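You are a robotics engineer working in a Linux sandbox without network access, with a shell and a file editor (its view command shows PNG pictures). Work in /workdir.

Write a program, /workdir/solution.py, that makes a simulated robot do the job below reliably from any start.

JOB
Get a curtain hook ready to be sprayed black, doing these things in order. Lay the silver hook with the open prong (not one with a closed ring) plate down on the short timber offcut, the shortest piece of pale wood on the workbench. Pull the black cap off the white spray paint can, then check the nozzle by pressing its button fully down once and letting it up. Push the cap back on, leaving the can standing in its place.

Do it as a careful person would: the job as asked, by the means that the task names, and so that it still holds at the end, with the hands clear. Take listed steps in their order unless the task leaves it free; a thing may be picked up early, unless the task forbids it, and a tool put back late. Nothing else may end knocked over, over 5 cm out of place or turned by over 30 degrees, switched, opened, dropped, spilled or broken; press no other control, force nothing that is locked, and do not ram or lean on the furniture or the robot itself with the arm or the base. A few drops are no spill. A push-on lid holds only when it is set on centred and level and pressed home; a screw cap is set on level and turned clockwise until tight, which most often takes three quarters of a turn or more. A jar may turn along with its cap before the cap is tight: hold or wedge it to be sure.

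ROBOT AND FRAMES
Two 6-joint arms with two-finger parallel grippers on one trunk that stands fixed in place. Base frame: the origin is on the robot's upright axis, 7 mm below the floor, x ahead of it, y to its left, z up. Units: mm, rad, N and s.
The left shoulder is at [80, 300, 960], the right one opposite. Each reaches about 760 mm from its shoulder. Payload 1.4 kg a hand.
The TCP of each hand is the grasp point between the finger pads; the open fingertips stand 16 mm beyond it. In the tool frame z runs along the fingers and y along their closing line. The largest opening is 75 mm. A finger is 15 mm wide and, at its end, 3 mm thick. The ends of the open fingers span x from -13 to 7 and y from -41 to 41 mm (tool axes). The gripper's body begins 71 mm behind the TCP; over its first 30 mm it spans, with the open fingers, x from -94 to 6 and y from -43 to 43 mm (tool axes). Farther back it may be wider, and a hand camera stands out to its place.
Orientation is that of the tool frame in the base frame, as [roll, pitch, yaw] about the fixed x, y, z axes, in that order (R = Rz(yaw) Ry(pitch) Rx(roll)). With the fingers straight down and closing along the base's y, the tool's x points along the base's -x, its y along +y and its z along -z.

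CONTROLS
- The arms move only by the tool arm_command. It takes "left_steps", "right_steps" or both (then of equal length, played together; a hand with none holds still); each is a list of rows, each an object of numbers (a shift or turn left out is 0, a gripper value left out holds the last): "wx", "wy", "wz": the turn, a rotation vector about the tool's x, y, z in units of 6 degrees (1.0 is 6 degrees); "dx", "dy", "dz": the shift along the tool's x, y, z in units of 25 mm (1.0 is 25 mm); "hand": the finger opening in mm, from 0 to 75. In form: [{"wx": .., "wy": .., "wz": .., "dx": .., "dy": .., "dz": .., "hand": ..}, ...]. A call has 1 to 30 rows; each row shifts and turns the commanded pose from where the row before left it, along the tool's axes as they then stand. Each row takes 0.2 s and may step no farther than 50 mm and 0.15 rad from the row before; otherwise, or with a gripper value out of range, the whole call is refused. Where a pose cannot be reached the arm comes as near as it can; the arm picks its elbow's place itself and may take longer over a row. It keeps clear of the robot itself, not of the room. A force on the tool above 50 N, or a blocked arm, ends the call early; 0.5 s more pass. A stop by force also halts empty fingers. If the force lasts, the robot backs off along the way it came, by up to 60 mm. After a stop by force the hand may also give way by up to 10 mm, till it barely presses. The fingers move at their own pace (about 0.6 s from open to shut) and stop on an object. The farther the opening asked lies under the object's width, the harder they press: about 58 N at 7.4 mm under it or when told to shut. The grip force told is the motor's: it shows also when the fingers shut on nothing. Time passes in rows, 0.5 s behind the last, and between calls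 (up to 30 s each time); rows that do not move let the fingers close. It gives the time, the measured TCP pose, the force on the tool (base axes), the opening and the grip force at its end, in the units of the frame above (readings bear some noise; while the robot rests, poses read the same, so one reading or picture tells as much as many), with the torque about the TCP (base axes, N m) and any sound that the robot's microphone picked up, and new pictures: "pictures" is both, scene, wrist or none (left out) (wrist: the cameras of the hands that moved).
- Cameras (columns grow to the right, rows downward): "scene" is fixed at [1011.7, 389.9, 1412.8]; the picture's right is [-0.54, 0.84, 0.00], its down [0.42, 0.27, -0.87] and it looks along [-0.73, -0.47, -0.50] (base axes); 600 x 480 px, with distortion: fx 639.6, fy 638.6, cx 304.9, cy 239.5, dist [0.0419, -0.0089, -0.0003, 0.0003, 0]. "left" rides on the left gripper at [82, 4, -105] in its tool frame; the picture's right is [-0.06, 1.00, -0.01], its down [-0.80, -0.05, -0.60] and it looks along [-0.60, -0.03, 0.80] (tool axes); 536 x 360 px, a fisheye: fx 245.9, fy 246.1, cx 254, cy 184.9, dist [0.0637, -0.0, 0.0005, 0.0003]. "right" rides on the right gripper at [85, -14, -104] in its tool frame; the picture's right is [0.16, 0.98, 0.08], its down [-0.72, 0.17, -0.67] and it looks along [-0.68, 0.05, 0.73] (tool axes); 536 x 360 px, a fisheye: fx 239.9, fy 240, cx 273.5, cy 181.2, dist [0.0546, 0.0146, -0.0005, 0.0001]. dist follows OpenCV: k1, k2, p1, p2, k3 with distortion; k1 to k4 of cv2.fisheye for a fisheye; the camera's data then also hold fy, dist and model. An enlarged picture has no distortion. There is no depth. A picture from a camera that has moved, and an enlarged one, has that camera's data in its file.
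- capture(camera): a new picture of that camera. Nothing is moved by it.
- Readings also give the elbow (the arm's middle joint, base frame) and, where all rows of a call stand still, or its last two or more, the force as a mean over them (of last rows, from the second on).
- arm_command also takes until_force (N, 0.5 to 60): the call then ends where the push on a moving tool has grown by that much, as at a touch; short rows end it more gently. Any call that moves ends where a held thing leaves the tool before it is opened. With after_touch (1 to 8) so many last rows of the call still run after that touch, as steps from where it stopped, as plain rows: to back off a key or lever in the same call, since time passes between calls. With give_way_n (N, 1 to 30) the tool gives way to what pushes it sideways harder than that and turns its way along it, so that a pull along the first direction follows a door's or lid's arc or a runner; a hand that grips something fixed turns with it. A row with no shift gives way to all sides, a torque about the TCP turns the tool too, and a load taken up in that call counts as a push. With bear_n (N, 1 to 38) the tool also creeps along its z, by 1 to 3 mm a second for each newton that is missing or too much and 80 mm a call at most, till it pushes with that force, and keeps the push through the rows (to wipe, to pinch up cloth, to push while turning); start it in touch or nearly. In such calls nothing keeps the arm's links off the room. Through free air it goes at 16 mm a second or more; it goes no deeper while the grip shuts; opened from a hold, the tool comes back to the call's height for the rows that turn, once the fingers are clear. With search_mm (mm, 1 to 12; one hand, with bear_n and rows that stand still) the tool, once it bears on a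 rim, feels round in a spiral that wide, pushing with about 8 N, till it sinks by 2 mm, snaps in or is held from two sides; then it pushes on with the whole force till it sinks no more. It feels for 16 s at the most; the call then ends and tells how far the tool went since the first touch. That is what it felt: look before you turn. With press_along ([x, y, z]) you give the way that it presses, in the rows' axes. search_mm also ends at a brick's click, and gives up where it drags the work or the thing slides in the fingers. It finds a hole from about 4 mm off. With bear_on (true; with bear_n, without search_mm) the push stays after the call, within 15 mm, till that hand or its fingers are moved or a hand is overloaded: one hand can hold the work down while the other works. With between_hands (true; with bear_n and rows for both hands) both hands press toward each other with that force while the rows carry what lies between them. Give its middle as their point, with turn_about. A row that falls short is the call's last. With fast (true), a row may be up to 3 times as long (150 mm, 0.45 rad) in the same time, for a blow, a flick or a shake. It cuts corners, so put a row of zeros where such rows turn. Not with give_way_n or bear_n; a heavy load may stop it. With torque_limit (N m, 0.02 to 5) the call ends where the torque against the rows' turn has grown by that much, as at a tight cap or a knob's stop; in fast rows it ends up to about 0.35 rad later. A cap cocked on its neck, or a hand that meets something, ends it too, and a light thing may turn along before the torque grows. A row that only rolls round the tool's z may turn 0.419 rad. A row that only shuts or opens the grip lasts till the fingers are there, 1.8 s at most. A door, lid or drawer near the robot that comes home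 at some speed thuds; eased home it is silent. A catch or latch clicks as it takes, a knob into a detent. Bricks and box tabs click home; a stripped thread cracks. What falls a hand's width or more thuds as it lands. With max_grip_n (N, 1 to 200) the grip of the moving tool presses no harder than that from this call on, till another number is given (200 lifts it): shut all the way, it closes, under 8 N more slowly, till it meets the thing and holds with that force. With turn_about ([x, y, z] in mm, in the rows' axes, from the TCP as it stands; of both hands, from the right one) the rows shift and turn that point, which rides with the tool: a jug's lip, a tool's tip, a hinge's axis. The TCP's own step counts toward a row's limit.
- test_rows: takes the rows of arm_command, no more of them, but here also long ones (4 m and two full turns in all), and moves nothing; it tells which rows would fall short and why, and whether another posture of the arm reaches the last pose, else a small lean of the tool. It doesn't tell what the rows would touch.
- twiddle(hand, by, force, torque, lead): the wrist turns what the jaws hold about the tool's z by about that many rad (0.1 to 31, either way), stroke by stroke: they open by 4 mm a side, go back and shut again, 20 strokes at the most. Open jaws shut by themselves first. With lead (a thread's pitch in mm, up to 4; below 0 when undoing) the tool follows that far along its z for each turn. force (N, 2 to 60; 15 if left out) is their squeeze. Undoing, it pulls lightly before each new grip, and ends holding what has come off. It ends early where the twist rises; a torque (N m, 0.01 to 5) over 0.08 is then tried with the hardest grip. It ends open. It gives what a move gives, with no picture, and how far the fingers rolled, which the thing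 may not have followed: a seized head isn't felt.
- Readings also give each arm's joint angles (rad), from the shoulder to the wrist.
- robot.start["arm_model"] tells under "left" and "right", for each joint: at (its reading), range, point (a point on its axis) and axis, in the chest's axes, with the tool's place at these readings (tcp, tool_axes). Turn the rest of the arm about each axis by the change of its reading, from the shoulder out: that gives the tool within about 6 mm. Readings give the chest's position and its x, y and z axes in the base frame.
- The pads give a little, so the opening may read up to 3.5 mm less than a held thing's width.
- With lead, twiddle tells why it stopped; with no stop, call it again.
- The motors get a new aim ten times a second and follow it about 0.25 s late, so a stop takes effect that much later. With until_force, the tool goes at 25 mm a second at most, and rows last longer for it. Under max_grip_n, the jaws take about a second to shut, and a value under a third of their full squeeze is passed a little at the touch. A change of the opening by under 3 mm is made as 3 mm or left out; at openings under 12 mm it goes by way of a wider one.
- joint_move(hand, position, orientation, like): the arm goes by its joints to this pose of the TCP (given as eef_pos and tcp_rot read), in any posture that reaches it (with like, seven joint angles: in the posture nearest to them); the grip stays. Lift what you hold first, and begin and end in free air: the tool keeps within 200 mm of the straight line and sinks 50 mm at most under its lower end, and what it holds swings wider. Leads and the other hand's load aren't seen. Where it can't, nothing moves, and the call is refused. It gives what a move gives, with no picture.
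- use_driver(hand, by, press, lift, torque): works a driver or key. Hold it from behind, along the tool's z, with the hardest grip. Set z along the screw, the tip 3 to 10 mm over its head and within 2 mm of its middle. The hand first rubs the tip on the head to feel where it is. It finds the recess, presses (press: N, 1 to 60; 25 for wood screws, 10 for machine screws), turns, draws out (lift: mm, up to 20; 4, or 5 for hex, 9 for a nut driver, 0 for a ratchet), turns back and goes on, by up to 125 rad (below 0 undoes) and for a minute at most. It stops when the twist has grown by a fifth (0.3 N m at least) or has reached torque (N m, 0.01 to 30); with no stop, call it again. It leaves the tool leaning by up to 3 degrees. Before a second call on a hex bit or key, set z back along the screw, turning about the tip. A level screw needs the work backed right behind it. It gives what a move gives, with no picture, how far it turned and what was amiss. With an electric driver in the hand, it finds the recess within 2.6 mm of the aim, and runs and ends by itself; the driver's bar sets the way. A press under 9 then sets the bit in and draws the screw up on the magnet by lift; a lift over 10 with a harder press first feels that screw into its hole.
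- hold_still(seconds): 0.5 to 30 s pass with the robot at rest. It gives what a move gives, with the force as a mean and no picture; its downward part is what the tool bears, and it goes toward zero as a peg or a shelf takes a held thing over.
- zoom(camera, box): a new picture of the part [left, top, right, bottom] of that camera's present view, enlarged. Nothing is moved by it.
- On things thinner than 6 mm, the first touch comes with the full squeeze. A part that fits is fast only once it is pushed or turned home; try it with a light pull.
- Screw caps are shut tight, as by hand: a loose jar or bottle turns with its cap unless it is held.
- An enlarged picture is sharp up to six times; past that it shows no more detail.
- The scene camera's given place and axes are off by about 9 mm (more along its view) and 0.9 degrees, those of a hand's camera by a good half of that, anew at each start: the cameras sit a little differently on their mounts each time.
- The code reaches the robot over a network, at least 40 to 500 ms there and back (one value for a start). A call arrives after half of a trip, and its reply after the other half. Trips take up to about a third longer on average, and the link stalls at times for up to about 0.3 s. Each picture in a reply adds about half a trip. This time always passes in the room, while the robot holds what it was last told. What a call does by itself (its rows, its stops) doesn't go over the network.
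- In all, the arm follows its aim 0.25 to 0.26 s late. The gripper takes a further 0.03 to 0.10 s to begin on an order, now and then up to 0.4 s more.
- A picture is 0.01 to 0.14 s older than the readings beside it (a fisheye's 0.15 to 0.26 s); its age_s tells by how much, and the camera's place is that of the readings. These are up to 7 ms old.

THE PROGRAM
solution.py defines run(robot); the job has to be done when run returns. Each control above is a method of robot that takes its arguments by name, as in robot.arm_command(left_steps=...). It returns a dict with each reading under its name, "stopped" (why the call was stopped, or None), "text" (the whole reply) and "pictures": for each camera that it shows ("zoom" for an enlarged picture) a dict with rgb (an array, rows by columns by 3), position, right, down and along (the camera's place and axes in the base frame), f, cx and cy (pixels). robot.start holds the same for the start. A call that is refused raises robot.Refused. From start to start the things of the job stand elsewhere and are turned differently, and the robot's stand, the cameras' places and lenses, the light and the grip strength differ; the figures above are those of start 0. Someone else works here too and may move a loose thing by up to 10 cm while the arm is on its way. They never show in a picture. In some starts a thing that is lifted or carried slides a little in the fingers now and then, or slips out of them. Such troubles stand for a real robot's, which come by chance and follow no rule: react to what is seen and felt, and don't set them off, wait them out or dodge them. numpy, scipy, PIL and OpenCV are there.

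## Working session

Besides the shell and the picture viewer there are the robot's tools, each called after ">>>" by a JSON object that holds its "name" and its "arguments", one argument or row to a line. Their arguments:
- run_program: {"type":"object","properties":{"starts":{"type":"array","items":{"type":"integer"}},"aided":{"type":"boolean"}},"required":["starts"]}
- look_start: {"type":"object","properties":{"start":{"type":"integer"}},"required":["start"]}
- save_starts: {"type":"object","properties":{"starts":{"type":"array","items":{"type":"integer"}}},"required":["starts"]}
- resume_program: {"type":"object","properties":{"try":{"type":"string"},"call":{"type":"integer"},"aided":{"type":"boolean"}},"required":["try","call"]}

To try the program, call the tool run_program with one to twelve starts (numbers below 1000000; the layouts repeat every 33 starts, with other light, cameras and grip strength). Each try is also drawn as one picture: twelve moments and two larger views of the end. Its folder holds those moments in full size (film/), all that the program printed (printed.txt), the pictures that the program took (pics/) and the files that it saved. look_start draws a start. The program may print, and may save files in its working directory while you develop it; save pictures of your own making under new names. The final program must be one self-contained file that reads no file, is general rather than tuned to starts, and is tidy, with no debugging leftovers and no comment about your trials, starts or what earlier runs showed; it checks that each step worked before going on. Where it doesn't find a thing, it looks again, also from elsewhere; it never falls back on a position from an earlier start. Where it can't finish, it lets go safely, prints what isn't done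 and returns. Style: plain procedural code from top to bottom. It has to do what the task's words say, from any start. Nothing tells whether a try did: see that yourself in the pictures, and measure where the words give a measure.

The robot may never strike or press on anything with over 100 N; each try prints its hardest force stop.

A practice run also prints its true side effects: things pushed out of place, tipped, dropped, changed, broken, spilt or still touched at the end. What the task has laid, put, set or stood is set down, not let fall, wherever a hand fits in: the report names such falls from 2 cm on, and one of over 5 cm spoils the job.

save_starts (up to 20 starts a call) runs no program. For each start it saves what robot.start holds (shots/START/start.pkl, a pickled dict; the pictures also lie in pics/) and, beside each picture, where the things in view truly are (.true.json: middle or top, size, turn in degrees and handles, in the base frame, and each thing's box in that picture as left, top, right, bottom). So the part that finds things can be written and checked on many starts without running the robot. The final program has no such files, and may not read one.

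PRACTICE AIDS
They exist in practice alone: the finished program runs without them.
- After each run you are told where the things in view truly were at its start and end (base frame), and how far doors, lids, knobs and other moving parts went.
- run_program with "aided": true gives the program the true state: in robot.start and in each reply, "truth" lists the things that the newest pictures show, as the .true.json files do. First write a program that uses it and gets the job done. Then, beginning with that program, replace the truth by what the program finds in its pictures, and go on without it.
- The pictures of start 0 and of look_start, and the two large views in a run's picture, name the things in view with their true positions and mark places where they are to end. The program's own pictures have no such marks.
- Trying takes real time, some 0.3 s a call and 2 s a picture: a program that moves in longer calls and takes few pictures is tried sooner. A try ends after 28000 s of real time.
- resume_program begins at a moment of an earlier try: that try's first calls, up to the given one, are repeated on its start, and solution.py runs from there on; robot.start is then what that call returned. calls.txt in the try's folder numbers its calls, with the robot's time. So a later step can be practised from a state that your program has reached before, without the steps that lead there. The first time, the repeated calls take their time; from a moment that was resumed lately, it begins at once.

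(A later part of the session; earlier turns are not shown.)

View /workdir/dev/m.png

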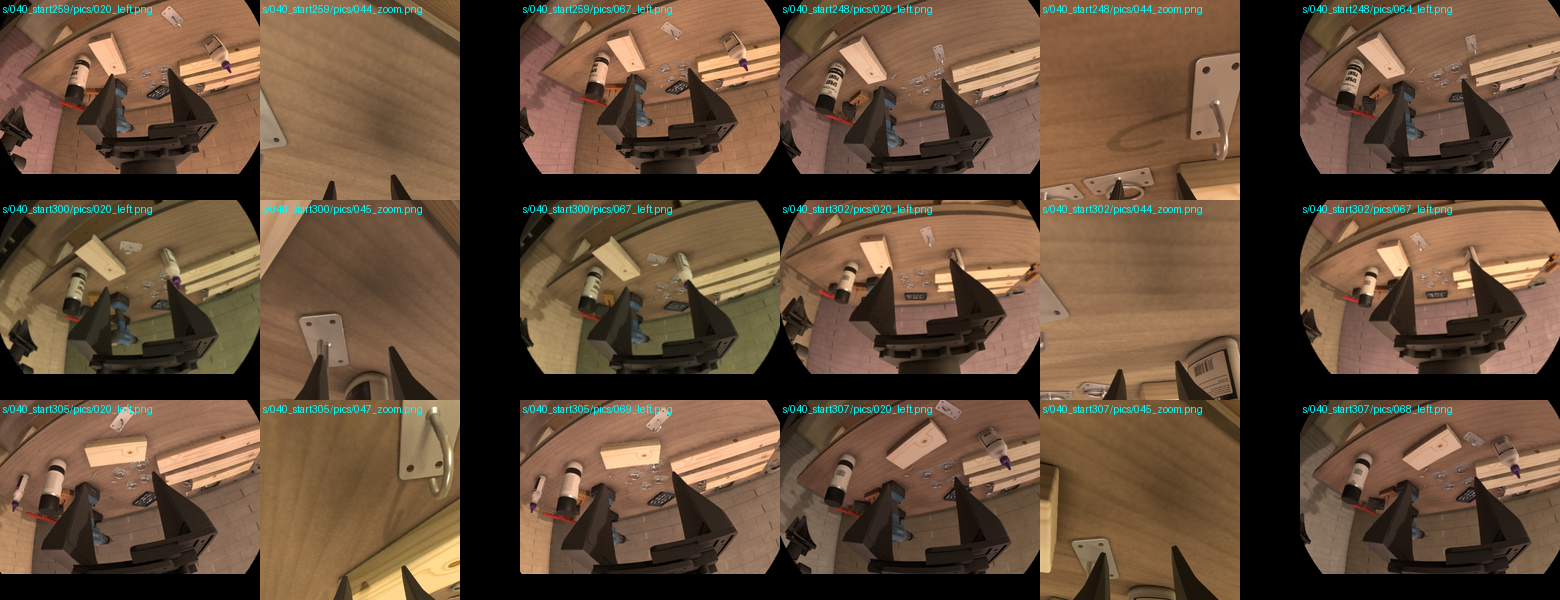

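View /workdir/dev/m2.png

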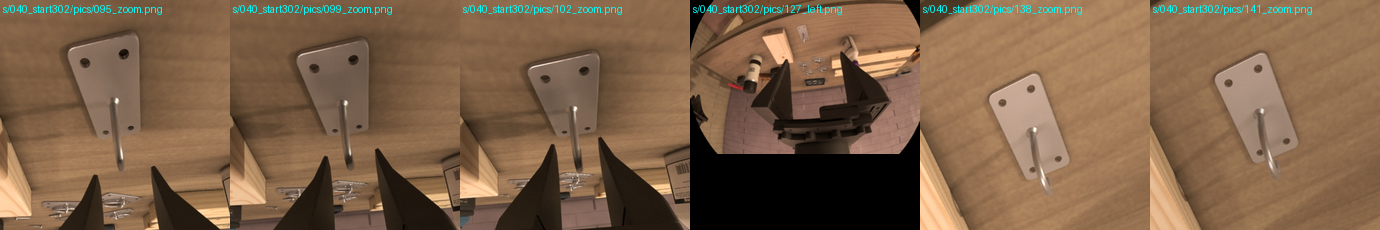

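View /workdir/dev/m3.png

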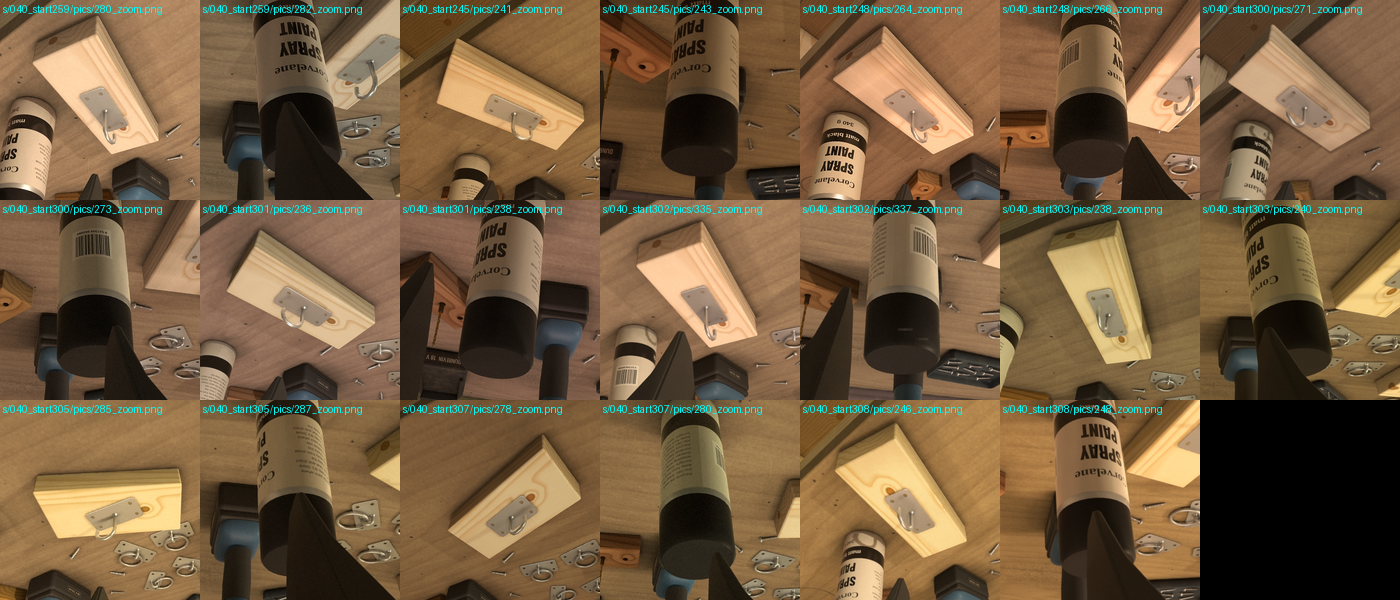

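```bash
cd /workdir && ls -l --time-style=full-iso solution.py && python3 -m py_compile solution.py && echo compiled && wc -l solution.py && (grep -nE "DBG|open\(|imwrite|pickle|truth|np\.load|\.save\(" solution.py || echo "no debug / file use") && ls -ld --time-style=full-iso */ | tail -20 && ls -ldt --time-style=full-iso $(find . -maxdepth 2 -type d -name '*040*') | head -12
```

```text
-rw-r--r-- 1 agent agent 80090 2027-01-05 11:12:44.783934222 +0000 solution.py
compiled
1711 solution.py
no debug / file use
drwxr-xr-x   2 agent agent 4096 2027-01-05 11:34:17.696394609 +0000 __pycache__/
drwxr-xr-x  10 agent agent 4096 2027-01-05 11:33:20.679993306 +0000 dev/
drwxr-xr-x   2 agent agent 4096 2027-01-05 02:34:41.506448247 +0000 pics/
drwxr-xr-x 137 agent agent 4096 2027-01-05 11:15:23.699941819 +0000 runs/
drwxr-xr-x  83 agent agent 4096 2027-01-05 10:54:20.167881415 +0000 shots/
drwxr-xr-x   2 agent agent 4096 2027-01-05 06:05:19.316779375 +0000 src/
drwxr-xr-x   3 agent agent 4096 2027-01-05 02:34:41.502303712 +0000 start0/
drwxr-xr-x 4 agent agent 4096 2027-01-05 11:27:15.035975826 +0000 ./runs/040_start302
drwxr-xr-x 4 agent agent 4096 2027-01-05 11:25:56.155972055 +0000 ./runs/040_start300
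drwxr-xr-x 4 agent agent 4096 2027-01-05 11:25:37.159971147 +0000 ./runs/040_start305
drwxr-xr-x 4 agent agent 4096 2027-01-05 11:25:02.543969492 +0000 ./runs/040_start307
drwxr-xr-x 4 agent agent 4096 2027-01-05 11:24:47.051968751 +0000 ./runs/040_start301
drwxr-xr-x 4 agent agent 4096 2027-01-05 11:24:39.867968408 +0000 ./runs/040_start308
drwxr-xr-x 4 agent agent 4096 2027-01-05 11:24:30.231967947 +0000 ./runs/040_start259
drwxr-xr-x 4 agent agent 4096 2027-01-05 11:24:27.159967800 +0000 ./runs/040_start303
drwxr-xr-x 4 agent agent 4096 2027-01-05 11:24:07.757148210 +0000 ./runs/040_start245
drwxr-xr-x 4 agent agent 4096 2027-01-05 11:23:40.463965568 +0000 ./runs/040_start248
```

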